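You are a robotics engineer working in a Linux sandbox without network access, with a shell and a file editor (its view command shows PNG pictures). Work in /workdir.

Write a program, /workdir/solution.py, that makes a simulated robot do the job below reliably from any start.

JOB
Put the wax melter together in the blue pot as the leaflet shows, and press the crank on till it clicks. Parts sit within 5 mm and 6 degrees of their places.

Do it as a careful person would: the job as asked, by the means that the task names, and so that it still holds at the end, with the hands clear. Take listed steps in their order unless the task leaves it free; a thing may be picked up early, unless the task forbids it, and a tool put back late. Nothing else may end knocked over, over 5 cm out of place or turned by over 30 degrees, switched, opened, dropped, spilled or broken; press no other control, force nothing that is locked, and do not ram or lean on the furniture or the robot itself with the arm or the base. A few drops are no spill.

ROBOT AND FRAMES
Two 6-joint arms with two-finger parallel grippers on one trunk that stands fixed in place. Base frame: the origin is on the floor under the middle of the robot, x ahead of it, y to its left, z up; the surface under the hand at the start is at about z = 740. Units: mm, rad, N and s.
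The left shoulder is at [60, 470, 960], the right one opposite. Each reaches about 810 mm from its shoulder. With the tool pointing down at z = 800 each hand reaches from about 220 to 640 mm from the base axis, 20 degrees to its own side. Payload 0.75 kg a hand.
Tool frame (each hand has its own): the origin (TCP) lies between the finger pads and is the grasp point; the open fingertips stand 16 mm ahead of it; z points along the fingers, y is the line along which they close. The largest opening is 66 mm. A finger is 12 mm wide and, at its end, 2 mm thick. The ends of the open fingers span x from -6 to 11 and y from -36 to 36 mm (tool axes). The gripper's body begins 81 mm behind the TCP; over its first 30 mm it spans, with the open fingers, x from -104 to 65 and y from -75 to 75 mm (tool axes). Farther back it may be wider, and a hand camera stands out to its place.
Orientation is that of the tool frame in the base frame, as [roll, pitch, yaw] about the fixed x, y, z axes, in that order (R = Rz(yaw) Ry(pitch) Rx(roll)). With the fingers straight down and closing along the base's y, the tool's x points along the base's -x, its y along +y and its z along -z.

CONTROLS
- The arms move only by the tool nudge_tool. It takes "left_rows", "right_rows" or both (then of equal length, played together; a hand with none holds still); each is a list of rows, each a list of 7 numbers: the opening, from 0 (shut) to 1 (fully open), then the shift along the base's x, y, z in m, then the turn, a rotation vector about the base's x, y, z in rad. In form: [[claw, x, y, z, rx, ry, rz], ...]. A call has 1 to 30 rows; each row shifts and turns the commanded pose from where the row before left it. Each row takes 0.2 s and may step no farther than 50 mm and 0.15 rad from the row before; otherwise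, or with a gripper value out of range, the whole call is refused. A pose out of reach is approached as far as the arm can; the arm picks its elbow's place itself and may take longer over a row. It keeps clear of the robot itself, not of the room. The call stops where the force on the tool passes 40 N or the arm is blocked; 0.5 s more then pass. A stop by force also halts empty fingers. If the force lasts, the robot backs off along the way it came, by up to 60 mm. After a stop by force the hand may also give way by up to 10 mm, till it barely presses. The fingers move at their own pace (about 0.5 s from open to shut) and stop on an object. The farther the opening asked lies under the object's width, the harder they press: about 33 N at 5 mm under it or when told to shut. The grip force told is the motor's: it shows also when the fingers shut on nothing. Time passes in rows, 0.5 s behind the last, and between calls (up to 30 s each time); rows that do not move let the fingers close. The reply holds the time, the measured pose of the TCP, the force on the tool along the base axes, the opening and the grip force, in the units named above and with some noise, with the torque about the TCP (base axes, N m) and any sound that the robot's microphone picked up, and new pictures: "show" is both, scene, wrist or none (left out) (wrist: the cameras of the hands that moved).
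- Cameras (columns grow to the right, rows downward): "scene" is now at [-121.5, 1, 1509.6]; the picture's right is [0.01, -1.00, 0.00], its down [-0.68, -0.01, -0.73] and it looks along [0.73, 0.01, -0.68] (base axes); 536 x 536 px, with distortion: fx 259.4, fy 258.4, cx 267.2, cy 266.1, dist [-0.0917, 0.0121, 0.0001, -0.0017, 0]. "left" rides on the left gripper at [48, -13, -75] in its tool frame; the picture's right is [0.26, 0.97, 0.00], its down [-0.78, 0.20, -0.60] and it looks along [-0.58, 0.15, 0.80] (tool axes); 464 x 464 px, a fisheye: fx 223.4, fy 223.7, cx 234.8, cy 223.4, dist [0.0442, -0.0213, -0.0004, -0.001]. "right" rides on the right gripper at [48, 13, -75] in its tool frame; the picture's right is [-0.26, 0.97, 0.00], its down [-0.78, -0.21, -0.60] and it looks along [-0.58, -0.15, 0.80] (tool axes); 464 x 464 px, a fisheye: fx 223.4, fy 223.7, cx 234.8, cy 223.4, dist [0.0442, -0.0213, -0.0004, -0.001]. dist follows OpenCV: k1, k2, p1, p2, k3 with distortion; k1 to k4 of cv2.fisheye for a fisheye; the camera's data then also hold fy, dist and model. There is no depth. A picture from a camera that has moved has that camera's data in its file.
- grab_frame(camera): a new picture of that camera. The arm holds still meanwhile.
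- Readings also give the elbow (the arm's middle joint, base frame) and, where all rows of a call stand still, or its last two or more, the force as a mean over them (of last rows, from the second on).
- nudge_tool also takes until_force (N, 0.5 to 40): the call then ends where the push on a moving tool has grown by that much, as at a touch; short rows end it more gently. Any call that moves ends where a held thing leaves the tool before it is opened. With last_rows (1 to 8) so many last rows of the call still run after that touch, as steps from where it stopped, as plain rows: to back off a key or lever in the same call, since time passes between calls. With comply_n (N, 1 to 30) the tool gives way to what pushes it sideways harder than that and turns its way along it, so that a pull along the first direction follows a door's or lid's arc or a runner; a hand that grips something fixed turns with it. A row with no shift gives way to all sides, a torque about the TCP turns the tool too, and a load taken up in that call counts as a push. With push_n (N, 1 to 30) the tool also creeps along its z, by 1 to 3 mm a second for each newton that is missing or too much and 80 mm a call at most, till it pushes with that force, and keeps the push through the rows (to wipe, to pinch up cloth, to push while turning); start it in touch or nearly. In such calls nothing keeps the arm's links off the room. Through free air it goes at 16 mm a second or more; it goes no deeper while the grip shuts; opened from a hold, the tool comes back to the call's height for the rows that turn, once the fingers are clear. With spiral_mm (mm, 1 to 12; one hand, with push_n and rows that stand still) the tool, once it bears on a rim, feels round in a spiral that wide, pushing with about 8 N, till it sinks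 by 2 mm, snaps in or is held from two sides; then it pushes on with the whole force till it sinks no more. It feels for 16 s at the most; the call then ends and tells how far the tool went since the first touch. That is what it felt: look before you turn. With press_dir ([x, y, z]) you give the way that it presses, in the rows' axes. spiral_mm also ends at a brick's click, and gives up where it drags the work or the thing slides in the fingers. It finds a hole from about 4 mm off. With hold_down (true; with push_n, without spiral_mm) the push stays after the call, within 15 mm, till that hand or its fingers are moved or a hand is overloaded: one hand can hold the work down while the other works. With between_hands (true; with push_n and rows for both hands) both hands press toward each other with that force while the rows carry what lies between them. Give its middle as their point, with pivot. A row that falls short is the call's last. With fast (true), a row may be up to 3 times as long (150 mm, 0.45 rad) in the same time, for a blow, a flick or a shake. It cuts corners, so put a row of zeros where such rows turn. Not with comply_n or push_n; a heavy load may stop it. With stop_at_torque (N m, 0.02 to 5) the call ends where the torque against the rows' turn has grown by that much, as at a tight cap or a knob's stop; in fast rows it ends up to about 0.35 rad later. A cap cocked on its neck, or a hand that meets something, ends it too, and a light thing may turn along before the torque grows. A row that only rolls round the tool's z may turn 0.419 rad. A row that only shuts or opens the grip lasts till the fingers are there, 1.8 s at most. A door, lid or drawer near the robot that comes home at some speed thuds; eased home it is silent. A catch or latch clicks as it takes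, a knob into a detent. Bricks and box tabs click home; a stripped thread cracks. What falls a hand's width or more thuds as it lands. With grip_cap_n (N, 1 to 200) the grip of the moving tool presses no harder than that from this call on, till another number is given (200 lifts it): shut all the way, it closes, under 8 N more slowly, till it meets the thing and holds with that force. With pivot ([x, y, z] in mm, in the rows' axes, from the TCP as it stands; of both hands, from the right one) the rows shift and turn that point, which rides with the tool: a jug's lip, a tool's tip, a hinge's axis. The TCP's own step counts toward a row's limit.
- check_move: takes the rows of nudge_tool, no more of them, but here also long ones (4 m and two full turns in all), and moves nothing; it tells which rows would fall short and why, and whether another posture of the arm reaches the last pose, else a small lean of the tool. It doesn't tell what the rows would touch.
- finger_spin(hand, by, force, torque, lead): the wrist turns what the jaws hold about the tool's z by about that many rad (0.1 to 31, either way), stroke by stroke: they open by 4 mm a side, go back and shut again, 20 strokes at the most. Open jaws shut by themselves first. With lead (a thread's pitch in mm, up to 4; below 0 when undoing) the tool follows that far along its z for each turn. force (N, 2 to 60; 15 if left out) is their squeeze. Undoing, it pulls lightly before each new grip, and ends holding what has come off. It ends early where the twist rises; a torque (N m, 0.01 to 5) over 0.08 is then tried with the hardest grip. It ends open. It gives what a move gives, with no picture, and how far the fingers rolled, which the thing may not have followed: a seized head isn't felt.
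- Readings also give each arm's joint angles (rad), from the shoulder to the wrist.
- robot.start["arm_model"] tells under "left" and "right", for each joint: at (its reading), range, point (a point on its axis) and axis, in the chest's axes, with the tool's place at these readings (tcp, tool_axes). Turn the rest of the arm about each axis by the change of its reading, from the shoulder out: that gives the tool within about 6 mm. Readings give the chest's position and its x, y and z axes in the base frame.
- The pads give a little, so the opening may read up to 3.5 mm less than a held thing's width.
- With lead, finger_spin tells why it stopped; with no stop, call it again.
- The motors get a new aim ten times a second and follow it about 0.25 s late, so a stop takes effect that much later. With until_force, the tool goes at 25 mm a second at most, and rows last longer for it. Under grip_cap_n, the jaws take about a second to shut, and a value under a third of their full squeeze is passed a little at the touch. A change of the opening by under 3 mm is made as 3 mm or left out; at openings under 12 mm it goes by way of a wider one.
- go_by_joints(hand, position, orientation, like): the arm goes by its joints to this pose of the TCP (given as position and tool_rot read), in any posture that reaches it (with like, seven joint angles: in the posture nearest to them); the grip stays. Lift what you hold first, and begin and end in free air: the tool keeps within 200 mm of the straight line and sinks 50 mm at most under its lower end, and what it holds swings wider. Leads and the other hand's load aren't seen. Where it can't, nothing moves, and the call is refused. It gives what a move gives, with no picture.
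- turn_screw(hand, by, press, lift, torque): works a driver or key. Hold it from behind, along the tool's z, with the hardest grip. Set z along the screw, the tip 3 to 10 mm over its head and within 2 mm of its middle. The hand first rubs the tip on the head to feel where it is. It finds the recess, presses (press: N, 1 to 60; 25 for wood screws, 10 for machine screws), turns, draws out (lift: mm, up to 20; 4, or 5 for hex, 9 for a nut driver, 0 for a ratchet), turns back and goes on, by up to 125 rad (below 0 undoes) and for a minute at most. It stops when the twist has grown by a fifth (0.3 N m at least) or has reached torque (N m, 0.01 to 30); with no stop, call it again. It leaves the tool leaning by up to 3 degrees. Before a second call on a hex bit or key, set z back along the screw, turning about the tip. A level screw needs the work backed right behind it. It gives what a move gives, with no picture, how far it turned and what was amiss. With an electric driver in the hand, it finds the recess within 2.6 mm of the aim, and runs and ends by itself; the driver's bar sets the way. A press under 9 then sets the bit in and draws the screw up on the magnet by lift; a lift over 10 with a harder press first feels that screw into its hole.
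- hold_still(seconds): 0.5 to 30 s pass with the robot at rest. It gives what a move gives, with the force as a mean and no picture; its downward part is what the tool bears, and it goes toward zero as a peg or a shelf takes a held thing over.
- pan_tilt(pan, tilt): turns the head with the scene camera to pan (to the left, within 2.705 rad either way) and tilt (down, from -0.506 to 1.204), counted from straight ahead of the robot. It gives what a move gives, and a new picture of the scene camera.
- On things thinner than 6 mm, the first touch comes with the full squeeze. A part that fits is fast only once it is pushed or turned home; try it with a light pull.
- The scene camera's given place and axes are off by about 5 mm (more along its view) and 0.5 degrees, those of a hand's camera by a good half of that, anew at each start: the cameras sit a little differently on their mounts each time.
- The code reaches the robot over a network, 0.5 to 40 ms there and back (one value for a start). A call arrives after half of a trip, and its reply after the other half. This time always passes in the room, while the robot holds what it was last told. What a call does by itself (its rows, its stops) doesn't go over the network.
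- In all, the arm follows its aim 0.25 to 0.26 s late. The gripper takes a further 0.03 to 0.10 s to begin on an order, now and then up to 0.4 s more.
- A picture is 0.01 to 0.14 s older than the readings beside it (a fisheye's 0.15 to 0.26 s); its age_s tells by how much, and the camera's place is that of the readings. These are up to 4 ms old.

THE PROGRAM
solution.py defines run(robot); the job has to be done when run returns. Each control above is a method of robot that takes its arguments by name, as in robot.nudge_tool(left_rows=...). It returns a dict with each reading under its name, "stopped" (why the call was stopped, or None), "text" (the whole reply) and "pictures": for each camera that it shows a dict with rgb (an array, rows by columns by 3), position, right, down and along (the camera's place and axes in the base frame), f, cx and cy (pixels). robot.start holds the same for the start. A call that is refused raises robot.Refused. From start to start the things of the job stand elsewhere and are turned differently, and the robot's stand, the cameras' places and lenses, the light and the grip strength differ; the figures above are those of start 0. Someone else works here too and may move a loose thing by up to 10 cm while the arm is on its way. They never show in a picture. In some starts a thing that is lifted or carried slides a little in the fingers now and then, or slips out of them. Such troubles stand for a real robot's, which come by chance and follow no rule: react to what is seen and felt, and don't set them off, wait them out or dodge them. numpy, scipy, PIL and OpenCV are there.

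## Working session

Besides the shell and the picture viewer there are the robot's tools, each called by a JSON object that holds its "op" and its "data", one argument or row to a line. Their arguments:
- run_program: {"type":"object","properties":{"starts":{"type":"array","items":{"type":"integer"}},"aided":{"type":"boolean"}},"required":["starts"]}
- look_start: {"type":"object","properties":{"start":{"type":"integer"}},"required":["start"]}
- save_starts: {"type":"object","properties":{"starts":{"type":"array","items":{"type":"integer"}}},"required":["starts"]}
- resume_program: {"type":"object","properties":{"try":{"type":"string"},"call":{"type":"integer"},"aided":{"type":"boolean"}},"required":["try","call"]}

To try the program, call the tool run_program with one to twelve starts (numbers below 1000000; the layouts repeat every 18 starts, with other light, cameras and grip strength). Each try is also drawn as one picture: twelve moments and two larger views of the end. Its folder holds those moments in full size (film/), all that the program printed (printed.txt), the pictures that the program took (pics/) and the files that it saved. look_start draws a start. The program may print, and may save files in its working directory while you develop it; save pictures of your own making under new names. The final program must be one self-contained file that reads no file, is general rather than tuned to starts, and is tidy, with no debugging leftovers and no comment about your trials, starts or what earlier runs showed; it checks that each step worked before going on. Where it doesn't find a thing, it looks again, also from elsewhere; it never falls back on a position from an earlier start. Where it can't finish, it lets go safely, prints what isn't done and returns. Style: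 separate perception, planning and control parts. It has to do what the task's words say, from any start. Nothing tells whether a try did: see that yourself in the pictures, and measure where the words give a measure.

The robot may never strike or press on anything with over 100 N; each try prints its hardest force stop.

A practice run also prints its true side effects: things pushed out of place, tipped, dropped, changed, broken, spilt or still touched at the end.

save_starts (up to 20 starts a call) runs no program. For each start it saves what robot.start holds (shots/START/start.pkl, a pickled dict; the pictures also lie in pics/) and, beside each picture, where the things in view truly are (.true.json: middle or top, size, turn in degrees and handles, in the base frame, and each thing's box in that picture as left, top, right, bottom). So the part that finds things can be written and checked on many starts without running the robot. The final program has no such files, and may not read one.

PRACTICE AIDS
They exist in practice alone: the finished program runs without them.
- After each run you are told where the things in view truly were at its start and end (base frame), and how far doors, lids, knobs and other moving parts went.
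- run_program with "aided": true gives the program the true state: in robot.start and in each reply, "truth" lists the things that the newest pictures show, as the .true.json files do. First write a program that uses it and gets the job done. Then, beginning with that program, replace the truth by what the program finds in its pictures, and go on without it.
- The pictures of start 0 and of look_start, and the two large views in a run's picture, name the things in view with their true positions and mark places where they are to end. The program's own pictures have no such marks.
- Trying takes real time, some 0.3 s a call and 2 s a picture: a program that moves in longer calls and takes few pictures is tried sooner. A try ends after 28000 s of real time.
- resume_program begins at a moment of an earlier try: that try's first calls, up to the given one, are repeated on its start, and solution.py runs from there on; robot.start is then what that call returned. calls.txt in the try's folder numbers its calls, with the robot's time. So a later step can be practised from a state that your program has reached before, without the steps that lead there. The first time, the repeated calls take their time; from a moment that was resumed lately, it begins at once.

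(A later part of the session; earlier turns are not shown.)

```bash
cd /workdir && cat src/e_search.py src/f_planning.py
```

```text
def has_colour(colours, name):
    hue, saturation, value = np.moveaxis(cv2.cvtColor(colours, cv2.COLOR_RGB2HSV), -1, 0)
    if name in ("grey", "white"):
        return (saturation < 0.25) & (value > (0.6 if name == "white" else 0))
    middle, width, least = {"teal": (185, 21, 0.2), "blue": (222, 14, 0.35),
                            "red": (355, 18, 0.25), "brass": (60, 25, 0.3)}[name]
    return (abs(wrapped(hue - middle, 360)) < width) & (saturation > least)


def grid(*spans):
    """All combinations of steps, for each axis given as (half width, step)."""
    axes = [np.arange(-int(half / step), int(half / step) + 1) * step for half, step in spans]
    points = np.array(list(itertools.product(*axes)), float)
    return np.pad(points, ((0, 0), (0, 3 - len(spans))))


def edge_scores(outline, shifts):
    """How well the picture's edges run along an outline, for each shift of its thing."""
    view, thing = outline.view, outline.thing
    some = np.unique(np.linspace(0, len(outline) - 1, 90).astype(int))
    pixels = view.project(apply(thing.pose, outline.points[some]) + shifts[:, None], thing.holder)
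    x, y = outline.across[some].T
    along = (sample(view.grain, pixels) * np.column_stack([x * x - y * y, 2 * x * y])).sum(axis=2)
    return along @ outline.weight[some] / outline.weight[some].sum()


def paint_of(thing):
    """A thing's painted points; the upright stirrer has none, as it mirrors what is round it."""
    if thing.name == "stirrer" and not is_level(thing.pose):
        return []
    return PAINT.get(thing.name, [])[:None if thing.solids == SHAPES[thing.name] else 1]


def paint_scores(views, thing, others, shifts):
    """The share of a thing's painted points that show their colour, for each shift."""
    shares, weights = [], []
    for colour, points in paint_of(thing):
        good, total = np.full(len(shifts), 0.5), 1
        for view in views:
            seen = apply(view.seen_pose(thing), points)
            clear = view.in_frame(view.pixels(seen)) & ~view.hidden(seen, set(others) - {thing})
            if clear.any():
                spots = apply(thing.pose, points[clear]) + shifts[:, None]
                good += has_colour(view.colours(view.project(spots, thing.holder)), colour).sum(axis=1)
                total += clear.sum()
        shares.append(good / total)
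        weights.append(min(total, 8))
    return np.average(shares, 0, weights) if shares else np.ones(len(shifts))


def shift_scores(views, things, shifts, others):
    """How well things, the first one's colour included, fit the views after each shift."""
    good, total = np.zeros(len(shifts)), 8.0 * len(views)
    for outline in outlines_of(views, things, others):
        good += edge_scores(outline, shifts) * outline.weight.sum()
        total += outline.weight.sum()
    return (good / total + 0.3) * (paint_scores(views, things[0], others, shifts) + 0.3)


def best_shift(views, thing, pose, shifts, others):
    """The score and the pose of the best fitting of the shifts from a pose."""
    thing.put(pose, holder=thing.holder)
    scores = shift_scores(views, [thing], shifts, others)
    return scores.max(), shift(*shifts[scores.argmax()]) @ pose


def best_pose(views, thing, poses, others, shifts=np.zeros((1, 3))):
    """The best fitting of some poses and of the shifts from them."""
    return max((best_shift(views, thing, pose, shifts, others) for pose in poses), key=lambda find: find[0])[1]


def strongest(finds, count, apart):
    """The poses of the best of the (score, pose) pairs that lie apart from each other."""
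    chosen = []
    for _, pose in sorted(finds, key=lambda find: -find[0]):
        gaps = (length(difference(pose, other) * (1, 1, 1, 50, 50, 50)) for other in chosen)
        if len(chosen) < count and all(gap > apart for gap in gaps):
            chosen.append(pose)
    return chosen


def likeness(views, thing, others=()):
    """How well a thing's edges and colours show where it is taken to be, 0 to 1."""
    paint = paint_scores(views, thing, others, np.zeros((1, 3)))[0]
    return agreement(views, thing, others) * min(1.0, 0.3 + paint)


def turns_near(thing, reach):
    """Its pose at each degree within reach, if its edges tell how it is turned."""
    reach = reach if SYMMETRY[thing.name] or is_lying(thing.pose) else 0
    return [spun(thing.pose, degrees * DEG) for degrees in sorted(range(-reach, reach + 1), key=abs)]


def loosen(thing, pose, mm, height, tilt):
    """Put a resting thing at pose, with some play in the ways that it can move."""
    if is_lying(pose):
        play = loose((mm, mm, 1.5), 5)
    else:
        play = loose((mm, mm, height), (tilt, tilt, 3 if SYMMETRY[thing.name] else 0.01))
    thing.put(pose, play, pivot=apply(pose, thing.middle))


def track(views, thing, others, mm=12, degrees=9):
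    """Fit a resting thing that is within so many mm and degrees of its pose; returns its likeness."""
    if mm > 3:
        thing.put(best_pose(views, thing, [thing.pose], others, grid((mm, 1.5), (mm, 1.5))))
    pose = best_pose(views, thing, turns_near(thing, degrees), others, grid(*[(min(mm, 3), 1)] * 2))
    loosen(thing, pose, 3, 0.7, 0.8 if thing.name in STALKED else 0.3)
    fit(views, [thing], [thing.play], others)
    return likeness(views, thing, others)


def track_lean(views, thing, others, pivot, mm, degrees):
    """Fit a thing that may lean in its seat, about a point of its own, within so many mm and degrees."""
    about, step = shift(*pivot), degrees / 4
    poses = [thing.pose @ about @ motion(np.pad(lean * DEG, (3, 0))) @ inverse(about)
             for lean in sorted(grid((degrees, step), (degrees, step)), key=length)]
    pose = best_pose(views, thing, poses, others, grid(*[(mm, mm / 3)] * 3))
    thing.put(pose, loose(mm / 3, (step, step, 2 if SYMMETRY[thing.name] else 0.01)), pivot=apply(pose, pivot))
    fit(views, [thing], [thing.play], others, (4, 3, 2))


def track_stack(views, things, heights, others):
    """Fit things that rest on one another at known heights: as one, then those on show each by itself."""
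    for thing, z in zip(things, heights):
        thing.put(at_height(upright(thing.pose @ shift(*thing.middle)) @ shift(*-thing.middle), z))
    shown = [thing for thing in things if thing.name in BULKY or thing is things[-1]]
    shifts = grid((10.5, 1.5), (10.5, 1.5))
    moved = shift(*shifts[shift_scores(views, shown, shifts, others).argmax()])
    together, pivot = loose((3, 3, 2), (0.3, 0.3, 2)), things[0].position + (0, 0, POT_HEIGHT)
    for thing in things:
        thing.put(moved @ thing.pose, together, pivot=pivot)
    fit(views, shown, [together], others, (5, 4, 3, 2))
    for thing in things:
        play = loose((0.6, 0.6, 0.15), (0.1, 0.1, 0.3 if SYMMETRY[thing.name] else 0.01))
        thing.put(thing.pose, play, pivot=apply(thing.pose, thing.middle))
    fit(views, shown, [thing.play for thing in shown], others, (3, 2, 2))


def pivoted(pose, axis, reach, step):
    """A pose in the tool frame, turned about the pads by each step within reach degrees."""
    return [shift(*PAD) @ motion(np.pad(axis, (3, 0)) * degrees * DEG) @ shift(*-PAD) @ pose
            for degrees in sorted(range(-reach, reach + 1, step), key=abs)]


def track_held(view, thing, others):
    """Fit a thing in the fingers, where it may have turned, slid or swung; returns its likeness."""
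    def fitted(pose):
        turns = pivoted(pose, pose[:3, 2], 20 if SYMMETRY[thing.name] else 0, 1)
        pose = best_pose([view], thing, turns, others, grid((2, 1), (1, 1)))
        thing.put(pose, loose((1.5, 0.7, 1.5), (1, 2, 2)), view.hand, PAD)
        fit([view], [thing], [thing.play], others, (7, 5, 4, 3, 2))
        return likeness([view], thing, others), thing.pose

    expected = thing.pose
    score, pose = fitted(expected)
    if score < 0.6:
        swings = pivoted(expected, (0, 1, 0), 30, 3)
        slid = fitted(best_pose([view], thing, swings, others, grid((9, 1.5), (1, 1), (12, 1.5))))
        if slid[0] > score + 0.07:
            score, pose = slid
    thing.put(pose, holder=view.hand)
    return score


def likely_poses(views, name, posture, centre, radius, others):
    """Where in a level square a thing may be in a posture.

    Its round part is sought first, tile by tile, and then its turn; a long lying thing is sought whole.
    """
    tile, whole = 50.0, name in STALKED and is_level(posture)
    key = Thing(name, posture, SHAPES[name][:None if whole else 1])
    spots = [best_shift(views, key, shift(*centre[:2]) @ shift(*corner) @ turn_z(yaw) @ posture,
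                        grid(*[(tile / 2, 3.5 if whole else 2.5)] * 2), others)
             for corner in grid(*[(radius + tile / 2, tile)] * 2)
             for yaw in (np.arange(0, 2 * math.pi, 8 / key.radius) if whole else [0])]
    if whole:
        return strongest(spots, 4, 15)
    top = max(score for score, _ in spots)
    period, span = (2 * math.pi, (24, 3)) if abs(posture[2, 2]) < 0.9 else (SYMMETRY[name] or DEG, (6, 2))
    finds = [best_shift(views, Thing(name, spot), spot @ inverse(posture) @ turn_z(yaw) @ posture,
                        grid(span, span), others)
             for spot in strongest([s for s in spots if s[0] > 0.8 * top], 3, 20)
             for yaw in np.arange(0, period, 6 * DEG)]
    return strongest(finds, 3, 12)


def seek(views, name, postures, centre, radius, others=()):
    """Search a level square for a thing in one of some postures; returns its likeness and the thing."""
    found = []
    for posture in postures:
        for pose in likely_poses(views, name, posture, centre, radius, others):
            thing = Thing(name, pose)
            if name in STALKED and is_lying(pose):
                track_lean(views, thing, others, thing.middle, 9, 20)
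            found.append((track(views, thing, others), thing))
        if max(score for score, _ in found) > (0.53 if name == "thermometer" else 0.7):
            break
    return max(found, key=lambda find: find[0])


def patches(view, colour, z, least_area):
    """The outlines, on the level z, of the large patches of a colour."""
    step = 3.0
    x, y = np.meshgrid(np.arange(120, 950, step), np.arange(-800, 800, step))
    pixels = view.project(np.dstack([x, y, np.full_like(x, z)]))
    mask = (has_colour(view.colours(pixels), colour) & view.in_frame(pixels)).astype(np.uint8)
    mask = cv2.morphologyEx(mask, cv2.MORPH_OPEN, np.ones((3, 3), np.uint8))
    mask = cv2.morphologyEx(mask, cv2.MORPH_CLOSE, np.ones((7, 7), np.uint8))
    contours = cv2.findContours(mask, cv2.RETR_EXTERNAL, cv2.CHAIN_APPROX_NONE)[0]
    hulls = [(cv2.convexHull(c)[:, 0] * step + (120, -800)).astype(np.float32) for c in contours]
    return sorted((h for h in hulls if cv2.contourArea(h) > least_area), key=cv2.contourArea)[::-1]


def find_trays(view):
    """The teal trays that the head's camera sees, from left to right."""
    trays = []
    for patch in patches(view, "teal", TABLE_Z + 12, 45000)[:2]:
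        centre, (width, depth), angle = cv2.minAreaRect(patch)
        tray = Thing("tray", shift(*centre, TABLE_Z) @ turn_z((angle + 90 * (depth > width)) * DEG))
        fit([view], [tray], [tray.play], reaches=(4, 3, 2), by_tint=True)
        trays.append(tray)
    return sorted(trays, key=lambda tray: -tray.position[1])


def find_pot(view):
    """The blue pot as the head's camera sees it, or None."""
    for patch in patches(view, "blue", TABLE_Z + POT_HEIGHT / 2, 9000)[:1]:
        return seek([view], "pot", [shift(z=TABLE_Z)], cv2.minAreaRect(patch)[0], 20)[1]
    return None


def find_block(views, thermometer, others):
    """The wooden block in which the thermometer stands."""
    block, hole = Thing("block", shift()), shift(*BLOCK_HOLES["thermometer"][:2])
    poses = [shift(*thermometer.position[:2], TRAY_Z) @ turn_z(yaw) @ inverse(hole) for yaw in np.arange(0, 360, 2) * DEG]
    block.put(best_pose(views, block, poses, others, grid((2, 2), (2, 2))))
    fit(views, [block], [block.play], others)
    return block


def seek_in_block(views, name, block, others):
    """Look for a part in its hole in the block; returns its likeness and the part."""
    thing = Thing(name, block.pose @ shift(*BLOCK_HOLES[name]))
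    thing.put(best_pose(views, thing, turns_near(thing, 90), others, grid((2, 1), (2, 1))))
    return track(views, thing, others, 2), thing


def has_strayed(view, pot):
    """Whether the head's camera shows the pot's blue beside the place where it should be."""
    regions = []
    for margin in (16, 110):
        corners = view.project(pot.position + np.vstack([ring(POT_RADIUS + margin, z) for z in (0, POT_HEIGHT)]))
        hull = cv2.convexHull(np.round(corners).astype(np.int32))
        regions.append(cv2.fillConvexPoly(np.zeros(view.image.shape[:2], np.uint8), hull, 1))
    stray = has_colour(view.image, "blue") * (regions[1] - regions[0])
    return cv2.morphologyEx(stray, cv2.MORPH_OPEN, np.ones((3, 3), np.uint8)).sum() > 60


def calibrate_mount(views):
    """Find how a hand's camera sits from where the fingers show in its pictures."""
    shifts = grid((8, 1), (8, 1), (8, 2))
    scores = sum(edge_scores(outline, shifts) for view in views
                 for outline in outlines_of([view], view.fingers, []))
    mount = views[0].errors.mount
    mount.value[:3] -= shifts[scores.argmax()] @ views[0].mount[:3, :3]
    fit(views, [], [mount], reaches=(4, 3, 2), fingers=True)


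def dial_colours(view, thermometer, points):
    """Red, green and blue at points (x, y) of the thermometer's dial, and where it is hidden."""
    seen = apply(view.seen_pose(thermometer), np.dstack([points, np.full(points.shape[:2], DIAL_Z)]))
    hidden = view.hidden(seen.reshape(-1, 3), []).reshape(points.shape[:2])
    return (*np.moveaxis(view.colours(view.pixels(seen)), -1, 0), hidden)


def read_dial(views, thermometer):
    """Turn the thermometer's pose as the red needle points from its black hub."""
    square = np.dstack(np.meshgrid(*[np.arange(-4, 4.1, 0.25)] * 2))
    angles = np.arange(0, 360, 1.5) * DEG
    spokes = np.dstack([-np.sin(angles), np.cos(angles)]).swapaxes(0, 1) * np.arange(3.5, 9.1, 0.5)[:, None]
    redness = np.zeros(len(angles))
    for view in views:
        red = dial_colours(view, thermometer, square)[0]
        dark = np.maximum((red.min() + np.median(red)) / 2 - red, 1e-9)[..., None]
        red, green, blue, hidden = dial_colours(view, thermometer, spokes + (dark * square).sum((0, 1)) / dark.sum())
        tint = 2 * red - green - blue
        redness += ((tint - np.median(tint)) * ~hidden).sum(axis=1)
    around = wrapped(angles - angles[redness.argmax()])
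    weight = np.maximum(redness - 0.4 * redness.max(), 0) * (abs(around) < 0.5)
    needle = angles[redness.argmax()] + around @ weight / (weight.sum() + 1e-12)
    thermometer.put(thermometer.pose @ turn_z(needle), holder=thermometer.holder)
# =============================================================================
# Planning
# =============================================================================


class Trouble(Exception):
    """A step cannot go on as planned."""


# The parts in their order, and the way in of each: the points, each on an
# earlier part, at which it enters something narrow, and last its seat.
FITTINGS = {
    "trivet": [("pot", (0, 0, z)) for z in (POT_HEIGHT, 5)],
    "wax pot": [("pot", (0, 0, z)) for z in (POT_HEIGHT, 26, 20)],
    "stirrer": [("wax pot", (0, 0, z)) for z in (29, 4)],
    "lid": [("stirrer", (0, 0, 136))] + [("wax pot", (0, 0, z)) for z in (105.5, 95, 88)],
    "strainer": [("lid", (0, PORT_Y, z)) for z in (LID_TOP, -8.6)],
    "stopper": [("strainer", (0, 0, z)) for z in (32, 23.6)],
    "thermometer": [("lid", (0, BOSS_Y, z)) for z in (23.4, -35.3)],
    "crank": [("lid", (0, 0, z)) for z in (58, 48)],
}
# The height of each part that is pressed home, and the forces to try.
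PRESSES = {"stopper": (22, (8, 13)), "crank": (21.2, (10, 16, 21, 26, 30, 33))}
ANY_TURN = ("wax pot", "strainer", "stopper")
WIDE = ("trivet", "wax pot", "lid")
SHOVE_GAP = 5.0
LEAST_ANGLES, GREATEST_ANGLES = (-0.45, -0.8, 0.43, -1.7, 0.25, -2.95), (2.0, 1.19, 2.6, 1.7, 2.13, 2.95)
AROUND = np.arange(-180, 180, 22.5) * DEG
ALONG, ACROSS = (0, math.pi), (-math.pi / 2, math.pi / 2)
LEANS = np.array([0] + [s * a for a in (4, 8, 12, 17, 23, 30, 37, 42, 46, 50, 60, 75, 90) for s in (1, -1)]) * DEG


def seat_height(name):
    if name == "pot":
        return TABLE_Z
    base, point = FITTINGS[name][-1]
    return seat_height(base) + point[2]


def holds_at(width, points, headings, frame=shift()):
    """Poses of the pads on a thing, each with the thing's width between them."""
    return [(frame @ tool_pose(point, heading), width) for point in points for heading in headings]


def on_wall(radius, z, angles):
    return [hold for angle in angles for hold in holds_at(3, [(radius, 0, z)], ACROSS, turn_z(angle))]


HOLDS = {
    "pot": on_wall(73.8, 77, [a for a in AROUND if abs(a) > 0.7]),
    "trivet": holds_at(10, [(0, y, 7.5) for y in (0, -12, 12, -24, 24)], ACROSS),
    "wax pot": on_wall(59.1, 82, AROUND),
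    "stirrer": holds_at(8, [(0, 0, 120)], AROUND),
    "lid": holds_at(20, [(0, 0, 33)], AROUND),
    "strainer": holds_at(40, [(0, 0, 27)], AROUND),
    "stopper": holds_at(14, [(0, 0, 19.7)], AROUND),
    "thermometer": holds_at(30, [(0, 0, 65)], AROUND),
    "crank": holds_at(20, [(0, 0, 11)], [a for a in AROUND if abs(math.sin(a)) < 0.6]),
}
LYING_HOLDS = {
    "stirrer": holds_at(8, [(x, 0, z) for x in (-3, 3) for z in (120, 110)], ALONG),
    "thermometer": HOLDS["thermometer"] + holds_at(30, [(0, 0, -61)], AROUND, turn_x(math.pi)),
    "strainer": holds_at(40, [(0, 0, 24)], AROUND[::2]),
    "stopper": holds_at(34, [(0, 0, 11)], ALONG) + holds_at(14, [(0, 0, 19.7)], ALONG),
    "crank": holds_at(16, [(KNOB_X, y, 25) for y in (-2, 2)], ACROSS)
    + [hold for s in (-1, 1) for hold in holds_at(9, [(-27, 5.2 * s, 0)], ALONG, turn_x(s * math.pi / 2))],
}

Transfer = collections.namedtuple("Transfer", "cost hand grasp width opening goal", defaults=[None] * 5)


def awkwardness(errors, pose):
    """A cost for the arm's posture at a pose; infinite where it cannot go."""
    q = errors.angles(pose)
    if q is None or any(q < LEAST_ANGLES) or any(q > GREATEST_ANGLES):
        return math.inf
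    return 8 * max(0.8 - q[2], 0) ** 2 + 0.05 * q[5] ** 2 + 5 * max(abs(q[5]) - 2.7, q[4] - 2.0, q[1] - 1.1, 0)


def within_reach(errors, pose):
    """The pose, leant outward as little as the arm needs to get there."""
    away = outward(errors.hand, pose[:3, 3])
    for lean in np.arange(0, 70, 2) * DEG:
        leant = displaced(pose, np.array([0, 0, 0, math.sin(away), -math.cos(away), 0]) * lean)
        q = errors.angles(leant)
        if q is not None and q[2] > LEAST_ANGLES[2] and q[4] < GREATEST_ANGLES[4]:
            return leant
    raise Trouble(f"a place is out of the {errors.hand} arm's reach")


def viewpoint(errors, target, roll, lean, z):
    """A pose at height z whose camera looks at the target, or as near to it as it can."""
    hand, target = errors.hand, np.array(target, float)
    for _ in range(40):
        pose = tool_pose(target, outward(hand, target) - SIDE[hand] * roll, lean)
        sight = pose[:3, :3] @ (-0.55, 0.15 * SIDE[hand], 0.82)
        pose[:3, 3] += sight * (z - target[2]) / sight[2]
        if awkwardness(errors, pose) < math.inf:
            return pose
        away = target[:2] - SHOULDER[hand][:2]
        target[:2] += 15 * unit(away) * np.sign(400 - length(away))
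    raise Trouble(f"the {hand} camera cannot be brought to bear")


@functools.lru_cache
def finger_sweep(way):
    """The room that a finger passes through as it opens by that way."""
    return [Convex(np.vstack([solid.corners, solid.corners + (0, way, 0)]), []) for solid in FINGER]


class Obstacles:
    """The edges of the things that stand about, as points."""

    def __init__(self, things):
        eye = np.array([999.0, 0, 0])
        groups = [apply(thing.pose, np.vstack(solid.edges(eye))[:, :3])
                  for thing in things if not thing.holder for solid in thing.solids if solid.edges(eye)]
        self.points = np.vstack(groups)
        self.starts = np.cumsum([0] + [len(group) for group in groups[:-1]])

    def crowding(self, pose, width=0, opening=0):
        """A cost for how near the hand comes to them, and to the floor, as it closes at a pose."""
        points = apply(inverse(pose), self.points)
        folded = np.column_stack([points[:, 0], abs(points[:, 1]) - width / 2, points[:, 2]])
        gaps = np.min([solid.distances(points) for solid in HAND]
                      + [solid.distances(folded) for solid in finger_sweep((opening - width) / 2)], axis=0)
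        floor = min(apply(pose, solid.corners)[:, 2].min() for solid in HAND) - TRAY_Z
        gaps = np.append(np.minimum.reduceat(gaps, self.starts), floor)
        tips = apply(pose, FINGER_BLADE)[:, 2].min() - TRAY_Z
        return (3 * np.clip(1 - gaps / 14, 0, None) ** 2 + 20 * (gaps < 0)).sum() + 0.3 * max(2.5 - tips, 0)

    def clear_height(self, start, end, load=None):
        """The height of the tool at which the hand and its load pass over them between two poses."""
        way, points = end[:2, 3] - start[:2, 3], self.points[:, :2] - start[:2, 3]
        share = np.clip(points @ way / (way @ way + 1e-6), 0, 1)
        aside = length(points - share[:, None] * way) - 15 - 0.7 * length(way) * share * (1 - share)
        corners = np.vstack([HAND_CORNERS] + ([apply(load.pose, load.points[::5])] if load else []))
        corners = np.vstack([corners @ pose[:3, :3].T for pose in (start, end)])
        tops = [self.points[aside < radius, 2].max(initial=TRAY_Z) for radius in length(corners[:, :2])]
        return (tops - corners[:, 2]).max() + 18

    def room_at(self, point):
        return length(self.points[:, :2] - point[:2]).min()


def plan_transfer(errors, thing, goals, holds, lifts, obstacles):
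    """The best grasp for bringing a thing to one of the goals.

    The arm has to reach it at both ends, and lifts[0] and lifts[1] above them.
    """
    def slant_and_cost(pose, lift):
        slant = math.pi - tilt_of(pose)
        return slant, max(awkwardness(errors, raised(pose, h)) for h in (0, lift)) if slant < 1 else math.inf

    best = Transfer(20)
    for lean in LEANS:
        options = []
        for hold, width in holds:
            grasp = hold @ turn_y(-lean) @ shift(*-PAD)
            slant, cost = slant_and_cost(thing.pose @ grasp, lifts[0])
            cost += length(hold[:2, 3]) / 40
            for goal in goals if cost + 5 * slant < best.cost else ():
                slant_there, there = slant_and_cost(goal @ grasp, lifts[1])
                there += 5 * max(slant, slant_there) + length(goal[:2, 3] - thing.position[:2]) / 300
                options += [Transfer(cost + there + more, errors.hand, grasp, width, width + gap, goal)
                            for gap, more in ((20, 0), (10, 3))]
        for plan in sorted(options, key=lambda plan: plan.cost)[:600]:
            if plan.cost < best.cost:
                cost = plan.cost + sum(obstacles.crowding(pose @ plan.grasp, plan.width, plan.opening)
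                                       for pose in (thing.pose, plan.goal))
                best = plan._replace(cost=cost) if cost < best.cost else best
    return best


def shoving_poses(errors, pot, way, with_pot, without_pot):
    """Poses from which shut fingers can push the pot; first those that push straight from the shoulder."""
    options = []
    for aside, z, lean in itertools.product(range(-28, 29, 4), (28, 42, 56, 70), (25, 32, 40)):
        heading = outward(errors.hand, pot.position + way / 2) + aside * DEG
        pose = (shift(*pot.position) @ turn_z(heading) @ shift(-POT_RADIUS - SHOVE_GAP - 4, 0, z - 3)
                @ tool_pose((0, 0, 0), 0, lean * DEG) @ shift(*-FINGERTIP))
        cost = (aside / 10) ** 2 + z / 70 + with_pot.crowding(pose) + without_pot.crowding(shift(*way / 2) @ pose)
        options.append((cost + max(awkwardness(errors, p) for p in (pose, shift(*way) @ pose)), pose))
    return [pose for cost, pose in sorted(options, key=lambda option: option[0])[:60] if cost < 20]


def floor_at(trays, point):
    """The height of the tray or the table under a point."""
    inside = (all(abs(apply(inverse(tray.pose), point)[:2]) < TRAY_HALF) for tray in trays)
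    return TRAY_Z if any(inside) else TABLE_Z


def free_spots(trays, obstacles, thing):
    """The roomiest places on the tray that is nearest to a thing."""
    tray = min(trays, key=lambda tray: length(tray.position - thing.position))
    spots = apply(at_height(tray.pose, TRAY_Z), grid((90, 30), (60, 30)))
    return sorted(spots, key=obstacles.room_at, reverse=True)[:6]


def placings(thing, pose, spots):
    """Poses like this one, turned all ways, with the thing's middle over each of the spots."""
    centred = shift(*-apply(pose, thing.middle)[:2]) @ pose
    return [shift(*spot[:2]) @ turn_z(yaw) @ centred for spot in spots for yaw in AROUND[::2]]


def work_spot(pot, trays):
    """The place between the trays where both arms reach down into the pot best."""
    corners = np.vstack([apply(tray.pose, grid(*zip(TRAY_HALF, TRAY_HALF))) for tray in trays])
    sides = ConvexHull(corners[:, :2]).equations
    spots = pot.position + grid((300, 4), (200, 4))
    free = (spots[:, :2] @ sides[:, :2].T + sides[:, 2]).max(axis=1) < -50
    for tray in trays:
        free &= length(np.maximum(abs(apply(inverse(tray.pose), spots)[:, :2]) - TRAY_HALF, 0)) > 92
    if not free.any():
        raise Trouble("there is no room for the pot within reach")
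    left, right = (length((spots - SHOULDER[hand])[:, :2]) for hand in ("left", "right"))
    cost = np.maximum(np.maximum(left - 20, right), 520) + 0.05 * length(spots - pot.position)
    return spots[np.where(free, cost, math.inf).argmin()]
```

```bash
cd /workdir && cat src/g_control.py; sed -n 1,200p src/h_job.py
```

```text
# =============================================================================
# Control
# =============================================================================

STIFFNESS = np.array([43.0, 265.0, 227.0, 10.0, 37.0, 10.0])  # N m per rad of lead
FINE_JOINTS = [1, 3, 4, 5]
STILL = np.zeros(6)


def lead_at(hand, q, side):
    """How far the command must lead each joint against its sag and, to a side, its friction."""
    lever = length((apply(forward_kinematics(hand, q), (0, 0, -100)) - SHOULDER[hand])[:2]) / 100
    sag = np.array([0, 4.5 - 4.9 * lever, -10, 0, 1, 0])
    friction = np.array([5, 2.8 * lever - 1.5, 8.5, 1.5, 2, 4])
    return (sag + side * friction) / 1000


def fell_short(reply):
    return "short" in reply.get("text", "")


def play(moves, **options):
    """Have one arm, or both at once, make its steps and come to rest; returns the last reply."""
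    count = 1 + max(map(len, moves.values()))
    rows = {arm.hand + "_rows": arm.rows(steps + [STILL] * (count - len(steps))) for arm, steps in moves.items()}
    for first in range(0, count, 30):
        reply = next(iter(moves)).robot.nudge_tool(**{k: v[first:first + 30] for k, v in rows.items()}, **options)
        for arm in moves:
            arm.read(reply)
        if reply["stopped"] or fell_short(reply):
            raise Trouble(f"a move was cut short ({reply['stopped'] or 'out of reach'})")
    return reply


class Arm:
    """One soft arm.  Poses given to it and read from it are true poses of the tool."""

    def __init__(self, robot, hand):
        self.robot, self.hand = robot, hand
        self.errors = ArmErrors(hand)
        self.clicked = False
        self.read(robot.start)
        self.claw = FULL_OPENING
        self.bias = np.zeros(6)
        self.command = self.q - np.array([0, 14, 6, 0, 1, 0]) / 1000

    def read(self, reply):
        axes = Rotation.from_euler("xyz", reply[self.hand + "_tool_rot"]).as_matrix()
        self.reading = pose_of(reply[self.hand + "_position"], axes)
        self.q = inverse_kinematics(self.hand, self.reading)
        self.opening = reply[self.hand + "_gripper_width"]
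        self.clicked |= any(sound in reply.get("text", "") for sound in ("snap", "click"))
        if reply.get("stopped") or fell_short(reply):
            self.command = self.q + self.bias + lead_at(self.hand, self.q, 0)

    @property
    def tool(self):
        return self.errors.tool(self.q)

    def rows(self, steps):
        return [[self.claw / FULL_OPENING, *map(float, step / (1000, 1000, 1000, 1, 1, 1))] for step in steps]

    def can_pass(self, poses):
        """Whether the robot's own body leaves the hand room at each of the poses."""
        readings = [self.reading] + [forward_kinematics(self.hand, self.angles(pose)) for pose in poses]
        steps = [difference(*pair) for pair in zip(readings, readings[1:])]
        return not fell_short(self.robot.check_move(**{self.hand + "_rows": self.rows(steps)}))

    def look(self):
        reply = play({self: []}, show="wrist")
        return View(reply["pictures"][self.hand], self.errors, self.reading, self.opening)

    def grip(self, opening):
        opening = float(np.clip(opening, 0, FULL_OPENING))
        if opening != self.claw:
            self.claw = opening
            play({self: [STILL] * 2})

    def still_holds(self):
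        play({self: [STILL] * 2})
        return self.opening > 0.8

    def angles(self, pose):
        return self.errors.angles(within_reach(self.errors, pose))

    def steps_along(self, path, extra=0.0):
        """The steps of the command that lead through joint angles."""
        steps, last, side = [], self.q, np.zeros(6)
        for q in path:
            side = np.clip(side + (q - last) / 0.003, -1, 1)
            command = q + self.bias + lead_at(self.hand, q, side) + extra
            step = difference(*(forward_kinematics(self.hand, c) for c in (self.command, command)))
            count = int(max(length(step[:3]) / 48, length(step[3:]) / 0.145)) + 1
            steps += [step / count] * count
            last, self.command = q, command
        return steps

    def follow(self, path, free=True, extra=0.0):
        """Pass through joint angles; in free air, learn from where the joints come to rest."""
        play({self: self.steps_along(path, extra)})
        if free:
            error = path[-1] - self.q
            self.bias = np.clip(self.bias + 0.8 * error - 0.55 * np.clip(error, -0.007, 0.007), -0.08, 0.08)

    def line(self, start, end, pace):
        """Joint angles along a straight line, about pace mm apart."""
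        way = difference(start, end)
        count = int(max(length(way[:3]), 200 * length(way[3:])) / pace) + 1
        return [self.angles(displaced(start, way * (k + 1) / count)) for k in range(count)]

    def slide(self, pose, pace=15.0, free=True):
        """Move in a straight line, by pace mm a row."""
        self.follow(self.line(self.tool, pose, pace), free)

    def swing(self, pose, pace=0.12):
        """Move joint by joint, by pace rad a row, without dipping on the way."""
        first, last = self.q, self.angles(pose)
        count = int(np.max(abs(last - first) * (1.8, 1.5, 1, 1, 1, 1)) / pace) + 1
        heights = np.linspace(self.tool[2, 3], pose[2, 3], count + 1)
        path = []
        for q, z in zip(np.linspace(first, last, count + 1)[1:-1], heights[1:]):
            between = self.errors.tool(q)
            path.append(q if between[2, 3] > z else self.angles(at_height(between, z)))
        self.follow(path + [last])

    def miss(self, pose, point):
        """From where a point of the tool frame is to where it would be at pose."""
        return apply(pose, point) - apply(self.tool, point)

    def creep(self, pose, point, free=True):
        """Close a small miss by shoulder and wrist, while friction keeps the other joints still."""
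        rates = self.errors.jacobian(self.q, point)[np.ix_([0, 1, 2, 5], FINE_JOINTS)]
        wanted = np.append(self.miss(pose, point), difference(self.tool, pose)[5])
        weighted = rates.T * (1, 1, 1, 80 ** 2)
        q = self.q.copy()
        q[FINE_JOINTS] += np.linalg.solve(weighted @ rates + 400 * np.eye(4), weighted @ wanted)
        self.follow([q], free)

    def settle(self, pose, point=PAD, tolerance=1.0):
        """Bring a point of the tool frame to where it would be at pose."""
        self.slide(pose, 10)
        if length(self.miss(pose, point)) > 5:
            self.slide(pose)
        for _ in range(4):
            if length(self.miss(pose, point) * (1, 1, 0.4)) < tolerance:
                break
            self.creep(pose, point)

    def sink(self, pose, point):
        """Go down to a pose by short moves, till something holds the hand up; returns the way left."""
        start = self.tool
        way = difference(start, pose)
        count = int(length(way[:3]) / 16) + 1
        for k in range(count):
            stage = displaced(start, way * (k + 1) / count)
            if length(way[:3]) < 11:
                self.creep(stage, point, free=False)
            else:
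                self.slide(stage, 6, free=False)
            if self.miss(stage, point)[2] < -7:
                break
        return -self.miss(pose, point)[2]

    def enter(self, pose, point):
        """Feel a held thing into the narrow place that it meets at pose; tells whether it is in."""
        if self.miss(pose, point)[2] < -26 and self.sink(raised(pose, 14), point) > 7:
            return False
        for _ in range(2):
            self.settle(raised(pose, 4), point)
            for depth in (1, 7, 8):
                self.creep(raised(pose, -depth), point, free=False)
                if self.miss(pose, point)[2] > 3.5:
                    return True
        return False

    def press(self, point, forces):
        """Bear down on a point of the tool frame with one force after the other, till something clicks."""
        q = self.q
        for force in forces:
            torques = -force * self.errors.jacobian(self.q, point)[2] / 1000
            self.follow([q], False, torques / STIFFNESS + (0, 0.012, 0.007, 0, 0, 0))
            if self.clicked:
                break

    def relax(self):
        self.follow([self.q], free=False)

    def back_off(self, way=(0, 0, 40)):
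        self.slide(shift(*way) @ self.tool, 10)


def shove(starts, centre, way, turn):
    """Move both hands by a way, and round a centre that goes along; each makes up for what it lags behind."""
    count = int(length(way) / 20) + 1
    aims, lags = {arm: arm.tool for arm in starts}, dict.fromkeys(starts, np.zeros(3))
    spokes = {arm: apply(pose, FINGERTIP) - centre for arm, pose in starts.items()}
    for share in [*np.linspace(0, 1, count + 1), 1]:
        goals = {arm: shift(*share * way + apply(turn_z(share * turn), spokes[arm]) - spokes[arm]) @ pose
                 for arm, pose in starts.items()}
        last, aims = aims, {arm: shift(*lags[arm]) @ goals[arm] for arm in starts}
        play({arm: arm.steps_along(arm.line(last[arm], aims[arm], 5)) for arm in starts})
        lags = {arm: 0.6 * (lags[arm] + arm.miss(goals[arm], PAD)) for arm in starts}
# =============================================================================
# The job
# =============================================================================

# Pan and tilt of the head for an overview, and those to try next.
HEAD_AIMS = ((0, 0.92), (0, 0.7), (0.3, 0.92), (-0.3, 0.92))
# Roll, lean, height and shift along x of the views that calibrate an arm.
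CALIBRATION_VIEWS = ((0, -15, 1020, 0), (0, -30, 950, -40), (70, -25, 960, 0), (140, -30, 970, 40),
                     (80, 0, 940, 0), (0, 15, 940, 90), (-80, 0, 940, 0), (-140, -30, 970, -40),
                     (-70, -25, 960, 40))
# Roll and lean of the wide views of a place.
WIDE_VIEWS = ((-45, -10), (40, 0), (110, -20), (0, -28))
# The tray on which each part is sought first.
TRAY_PARTS = {"left": ("wax pot", "trivet", "strainer", "stopper"),
              "right": ("lid", "thermometer", "stirrer", "crank")}
# Shifts and turns of the aim for a part that will not go in.
PROBES = [(0, 0, 0), (0, 0, 0), (2, 1, 1.5), (-2, -1, -1.5), (-1, 2, -1), (1, -2, 1)]
# The least likeness of a thing where it is expected, and of one that is searched for.
SEEN, FOUND = 0.35, 0.48


class Job:
    def __init__(self, robot):
        self.robot = robot
        self.arms = {hand: Arm(robot, hand) for hand in SIDE}
        self.things, self.trays = {}, []
        self.built, self.lost = ["pot"], set()
        self.snags = collections.Counter()
        self.active = self.taken_from = self.home = None

    def everything(self, *but):
        return [thing for thing in [*self.things.values(), *self.trays] if thing.name not in but]

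    def stack(self):
        return [self.things[name] for name in self.built]

    def held(self, arm):
        return next((thing for thing in self.things.values() if thing.holder == arm.hand), None)

    def lose(self, name, message):
        self.lost.add(name)
        raise Trouble(f"the {name} {message}")

    # ---- moving about

    def travel(self, arm, pose):
        """Go up, over whatever stands in the way, and down to a pose."""
        z = Obstacles(self.everything()).clear_height(arm.tool, pose, self.held(arm))
        if arm.tool[2, 3] < z - 6:
            arm.slide(at_height(arm.tool, z), 20)
        arm.swing(at_height(pose, max(z, pose[2, 3])), 0.09 if self.held(arm) else 0.12)
        if pose[2, 3] < z - 6:
            arm.slide(pose)

    def park(self, arm):
        pose = tool_pose((330, 470 * SIDE[arm.hand], 1080), 0)
        if length(arm.miss(pose, PAD)) > 40:
            self.travel(arm, pose) if self.things else arm.swing(pose)

    def withdraw(self):
        for arm in self.arms.values():
            self.park(arm)

    def use(self, hand):
        for arm in self.arms.values():
            if arm.hand != hand:
                self.park(arm)
        self.active = self.arms[hand]
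        return self.active

    # ---- looking

    def views_over(self, arm, pose):
        """Two views from above a pose, with the hand turned as it is there."""
        views, obstacles = [], Obstacles(self.everything())
        spots = [displaced(pose, np.pad(s * 36 * unit(pose[:2, 1]), (0, 4))) for s in (-1, 1)]
        z = obstacles.clear_height(*spots) + 8
        for spot in sorted(spots, key=lambda spot: length(arm.miss(spot, PAD))):
            self.travel(arm, at_height(spot, z))
            arm.grip(FULL_OPENING)
            views.append(arm.look())
        return views

    def views_toward(self, target, hand=None, count=2):
        """Some wide views of a place."""
        hand = hand or min(SIDE, key=lambda hand: length(target - SHOULDER[hand]))
        arm, views = self.use(hand), []
        for roll, lean in WIDE_VIEWS[:count]:
            self.travel(arm, viewpoint(arm.errors, target, roll * DEG, lean * DEG, 965))
            arm.grip(FULL_OPENING)
            views.append(arm.look())
        return views

    def overview(self):
        self.withdraw()
        for pan, tilt in HEAD_AIMS:
            view = View(self.robot.pan_tilt(pan=pan, tilt=tilt)["pictures"]["scene"])
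            self.trays, pot = find_trays(view), find_pot(view)
            if pot and len(self.trays) == 2:
                self.things["pot"] = pot
                return
        raise Trouble("the pot and the two trays were not found")

    def calibrate(self, hand, tray):
        """Learn an arm's errors from views round its tray, and find the things there and the pot."""
        arm, views, known = self.use(hand), [], set(self.things)
        for roll, lean, z, ahead in CALIBRATION_VIEWS:
            arm.swing(viewpoint(arm.errors, tray.position + (ahead, 0, 6), roll * DEG, lean * DEG, z))
            views.append(arm.look())
        calibrate_mount(views)
        tray.put(tray.pose, loose((10, 10, 0.2), (0.1, 0.1, 2)))
        fit(views, [tray], [arm.errors.joints, tray.play], (), (30, 20, 10, 6, 4), by_tint=True)
        fit(views, [tray], arm.errors.unknowns() + [tray.play], (), (4, 3), fingers=True)
        for name in TRAY_PARTS[hand]:
            if not self.search(views[:8:2], name, np.append(tray.position[:2], TRAY_Z)):
                self.lost.add(name)
        place = self.things["pot"].position
        views += self.views_toward(place + (0, 0, 60), hand)
        self.things["pot"] = seek(views[-2:], "pot", [shift(z=TABLE_Z)], place, 110, self.everything("pot"))[1]
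        things = [tray] + [thing for name, thing in self.things.items() if name == "pot" or name not in known]
        for thing in things[1:]:
            level = is_lying(thing.pose) or thing.name in STALKED
            z = TABLE_Z if thing.name == "pot" else TRAY_Z
            loosen(thing, thing.pose if level else at_height(upright(thing.pose), z), 8, 0.2, 0.1)
        unknowns = arm.errors.unknowns() + [thing.play for thing in things] + [view.wobble for view in views]
        fit(views, things, unknowns, (), (4, 3, 2), fingers=True)
        return things

    def survey(self):
        """Find all things, and turn both arms' maps about the shoulders till they agree on the pot."""
        self.overview()
        maps = [self.calibrate(hand, tray) for hand, tray in zip(SIDE, self.trays)]
        left, right = (things[1].position for things in maps)
        if length(right - left) < 30:
            tangents = [SIDE[hand] * np.cross((0, 0, 1), right - SHOULDER[hand])[:2] for hand in SIDE]
            for hand, things, angle in zip(SIDE, maps, np.linalg.solve(np.transpose(tangents), (right - left)[:2])):
                self.arms[hand].errors.joints.value[0] -= SIDE[hand] * angle
                for thing in things:
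                    thing.put(shift(*SHOULDER[hand]) @ turn_z(angle) @ shift(*-SHOULDER[hand]) @ thing.pose)

    def search(self, views, name, place, radius=140):
        """Seek a loose part round a place, and at its height; tells whether it was found."""
        others, finds = self.everything(name), []
        if name in STALKED and "block" in self.things:
            finds.append(seek_in_block(views, name, self.things["block"], others))
        if not finds or finds[0][0] < FOUND or name in self.lost:
            finds.append(seek(views, name, [raised(posture, place[2]) for posture in POSTURES[name]], place, radius, others))
        score, thing = max(finds, key=lambda find: find[0])
        if place[2] == TRAY_Z > floor_at(self.trays, thing.position) and name not in STALKED:
            thing.put(raised(thing.pose, TABLE_Z - TRAY_Z))
            score = track(views, thing, others)
        if score < FOUND:
            return False
        self.things[name] = thing
        self.lost.discard(name)
        if name == "thermometer" and not is_lying(thing.pose):
            read_dial(views, thing)
            self.things["block"] = find_block(views, thing, self.everything("block"))
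        return True

    def find_part(self, name):
        """Seek a part where it was last, on the trays, round the pot and on the lid."""
        things = [self.things.get(name), *self.trays, self.things["pot"]]
        places = [(np.append(thing.position[:2], TRAY_Z), 140) for thing in things if thing]
        if "lid" in self.built:
            places.append((apply(self.things["lid"].pose, (0, 0, LID_TOP)), 50))
        for place, radius in places:
            if self.search(self.views_toward(place, count=4), name, place, radius):
                return
        raise Trouble(f"the {name} is nowhere to be seen")

    def find_stack(self):
        """Find the pot, with all that is in it, after it has been moved."""
        top = self.things[[name for name in self.built if name in BULKY][-1]]
        views = self.views_toward(np.append(top.position[:2], TABLE_Z + 60))
        score, found = seek(views, top.name, [shift(z=seat_height(top.name))], top.position, 120,
                            self.everything(*self.built))
        if score < SEEN:
            raise Trouble("the pot is nowhere to be seen")
        self.move_stack(found.pose @ inverse(top.pose))
        if top.name == "wax pot":
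            pot = self.things["pot"]
            turns = [spun(pot.pose, angle) for angle in np.arange(0, 360, 2) * DEG]
            self.move_stack(best_pose(views, Thing("pot", pot.pose), turns, self.everything("pot")) @ inverse(pot.pose))
        self.lost.discard("pot")
        self.measure_stack(views)

    def move_stack(self, move):
        for thing in self.stack():
            thing.put(move @ thing.pose)

    def measure_stack(self, views):
        track_stack(views, self.stack(), map(seat_height, self.built), self.everything())
        if max(likeness(views, thing, self.everything()) for thing in self.stack() if thing.name in BULKY) < SEEN:
            self.lose("pot", "is no longer where it was")

    def measure_held(self, arm, thing):
        view = arm.look()
        if track_held(view, thing, self.everything()) < SEEN / 2:
            raise Trouble(f"the {thing.name} does not lie right in the fingers")
```

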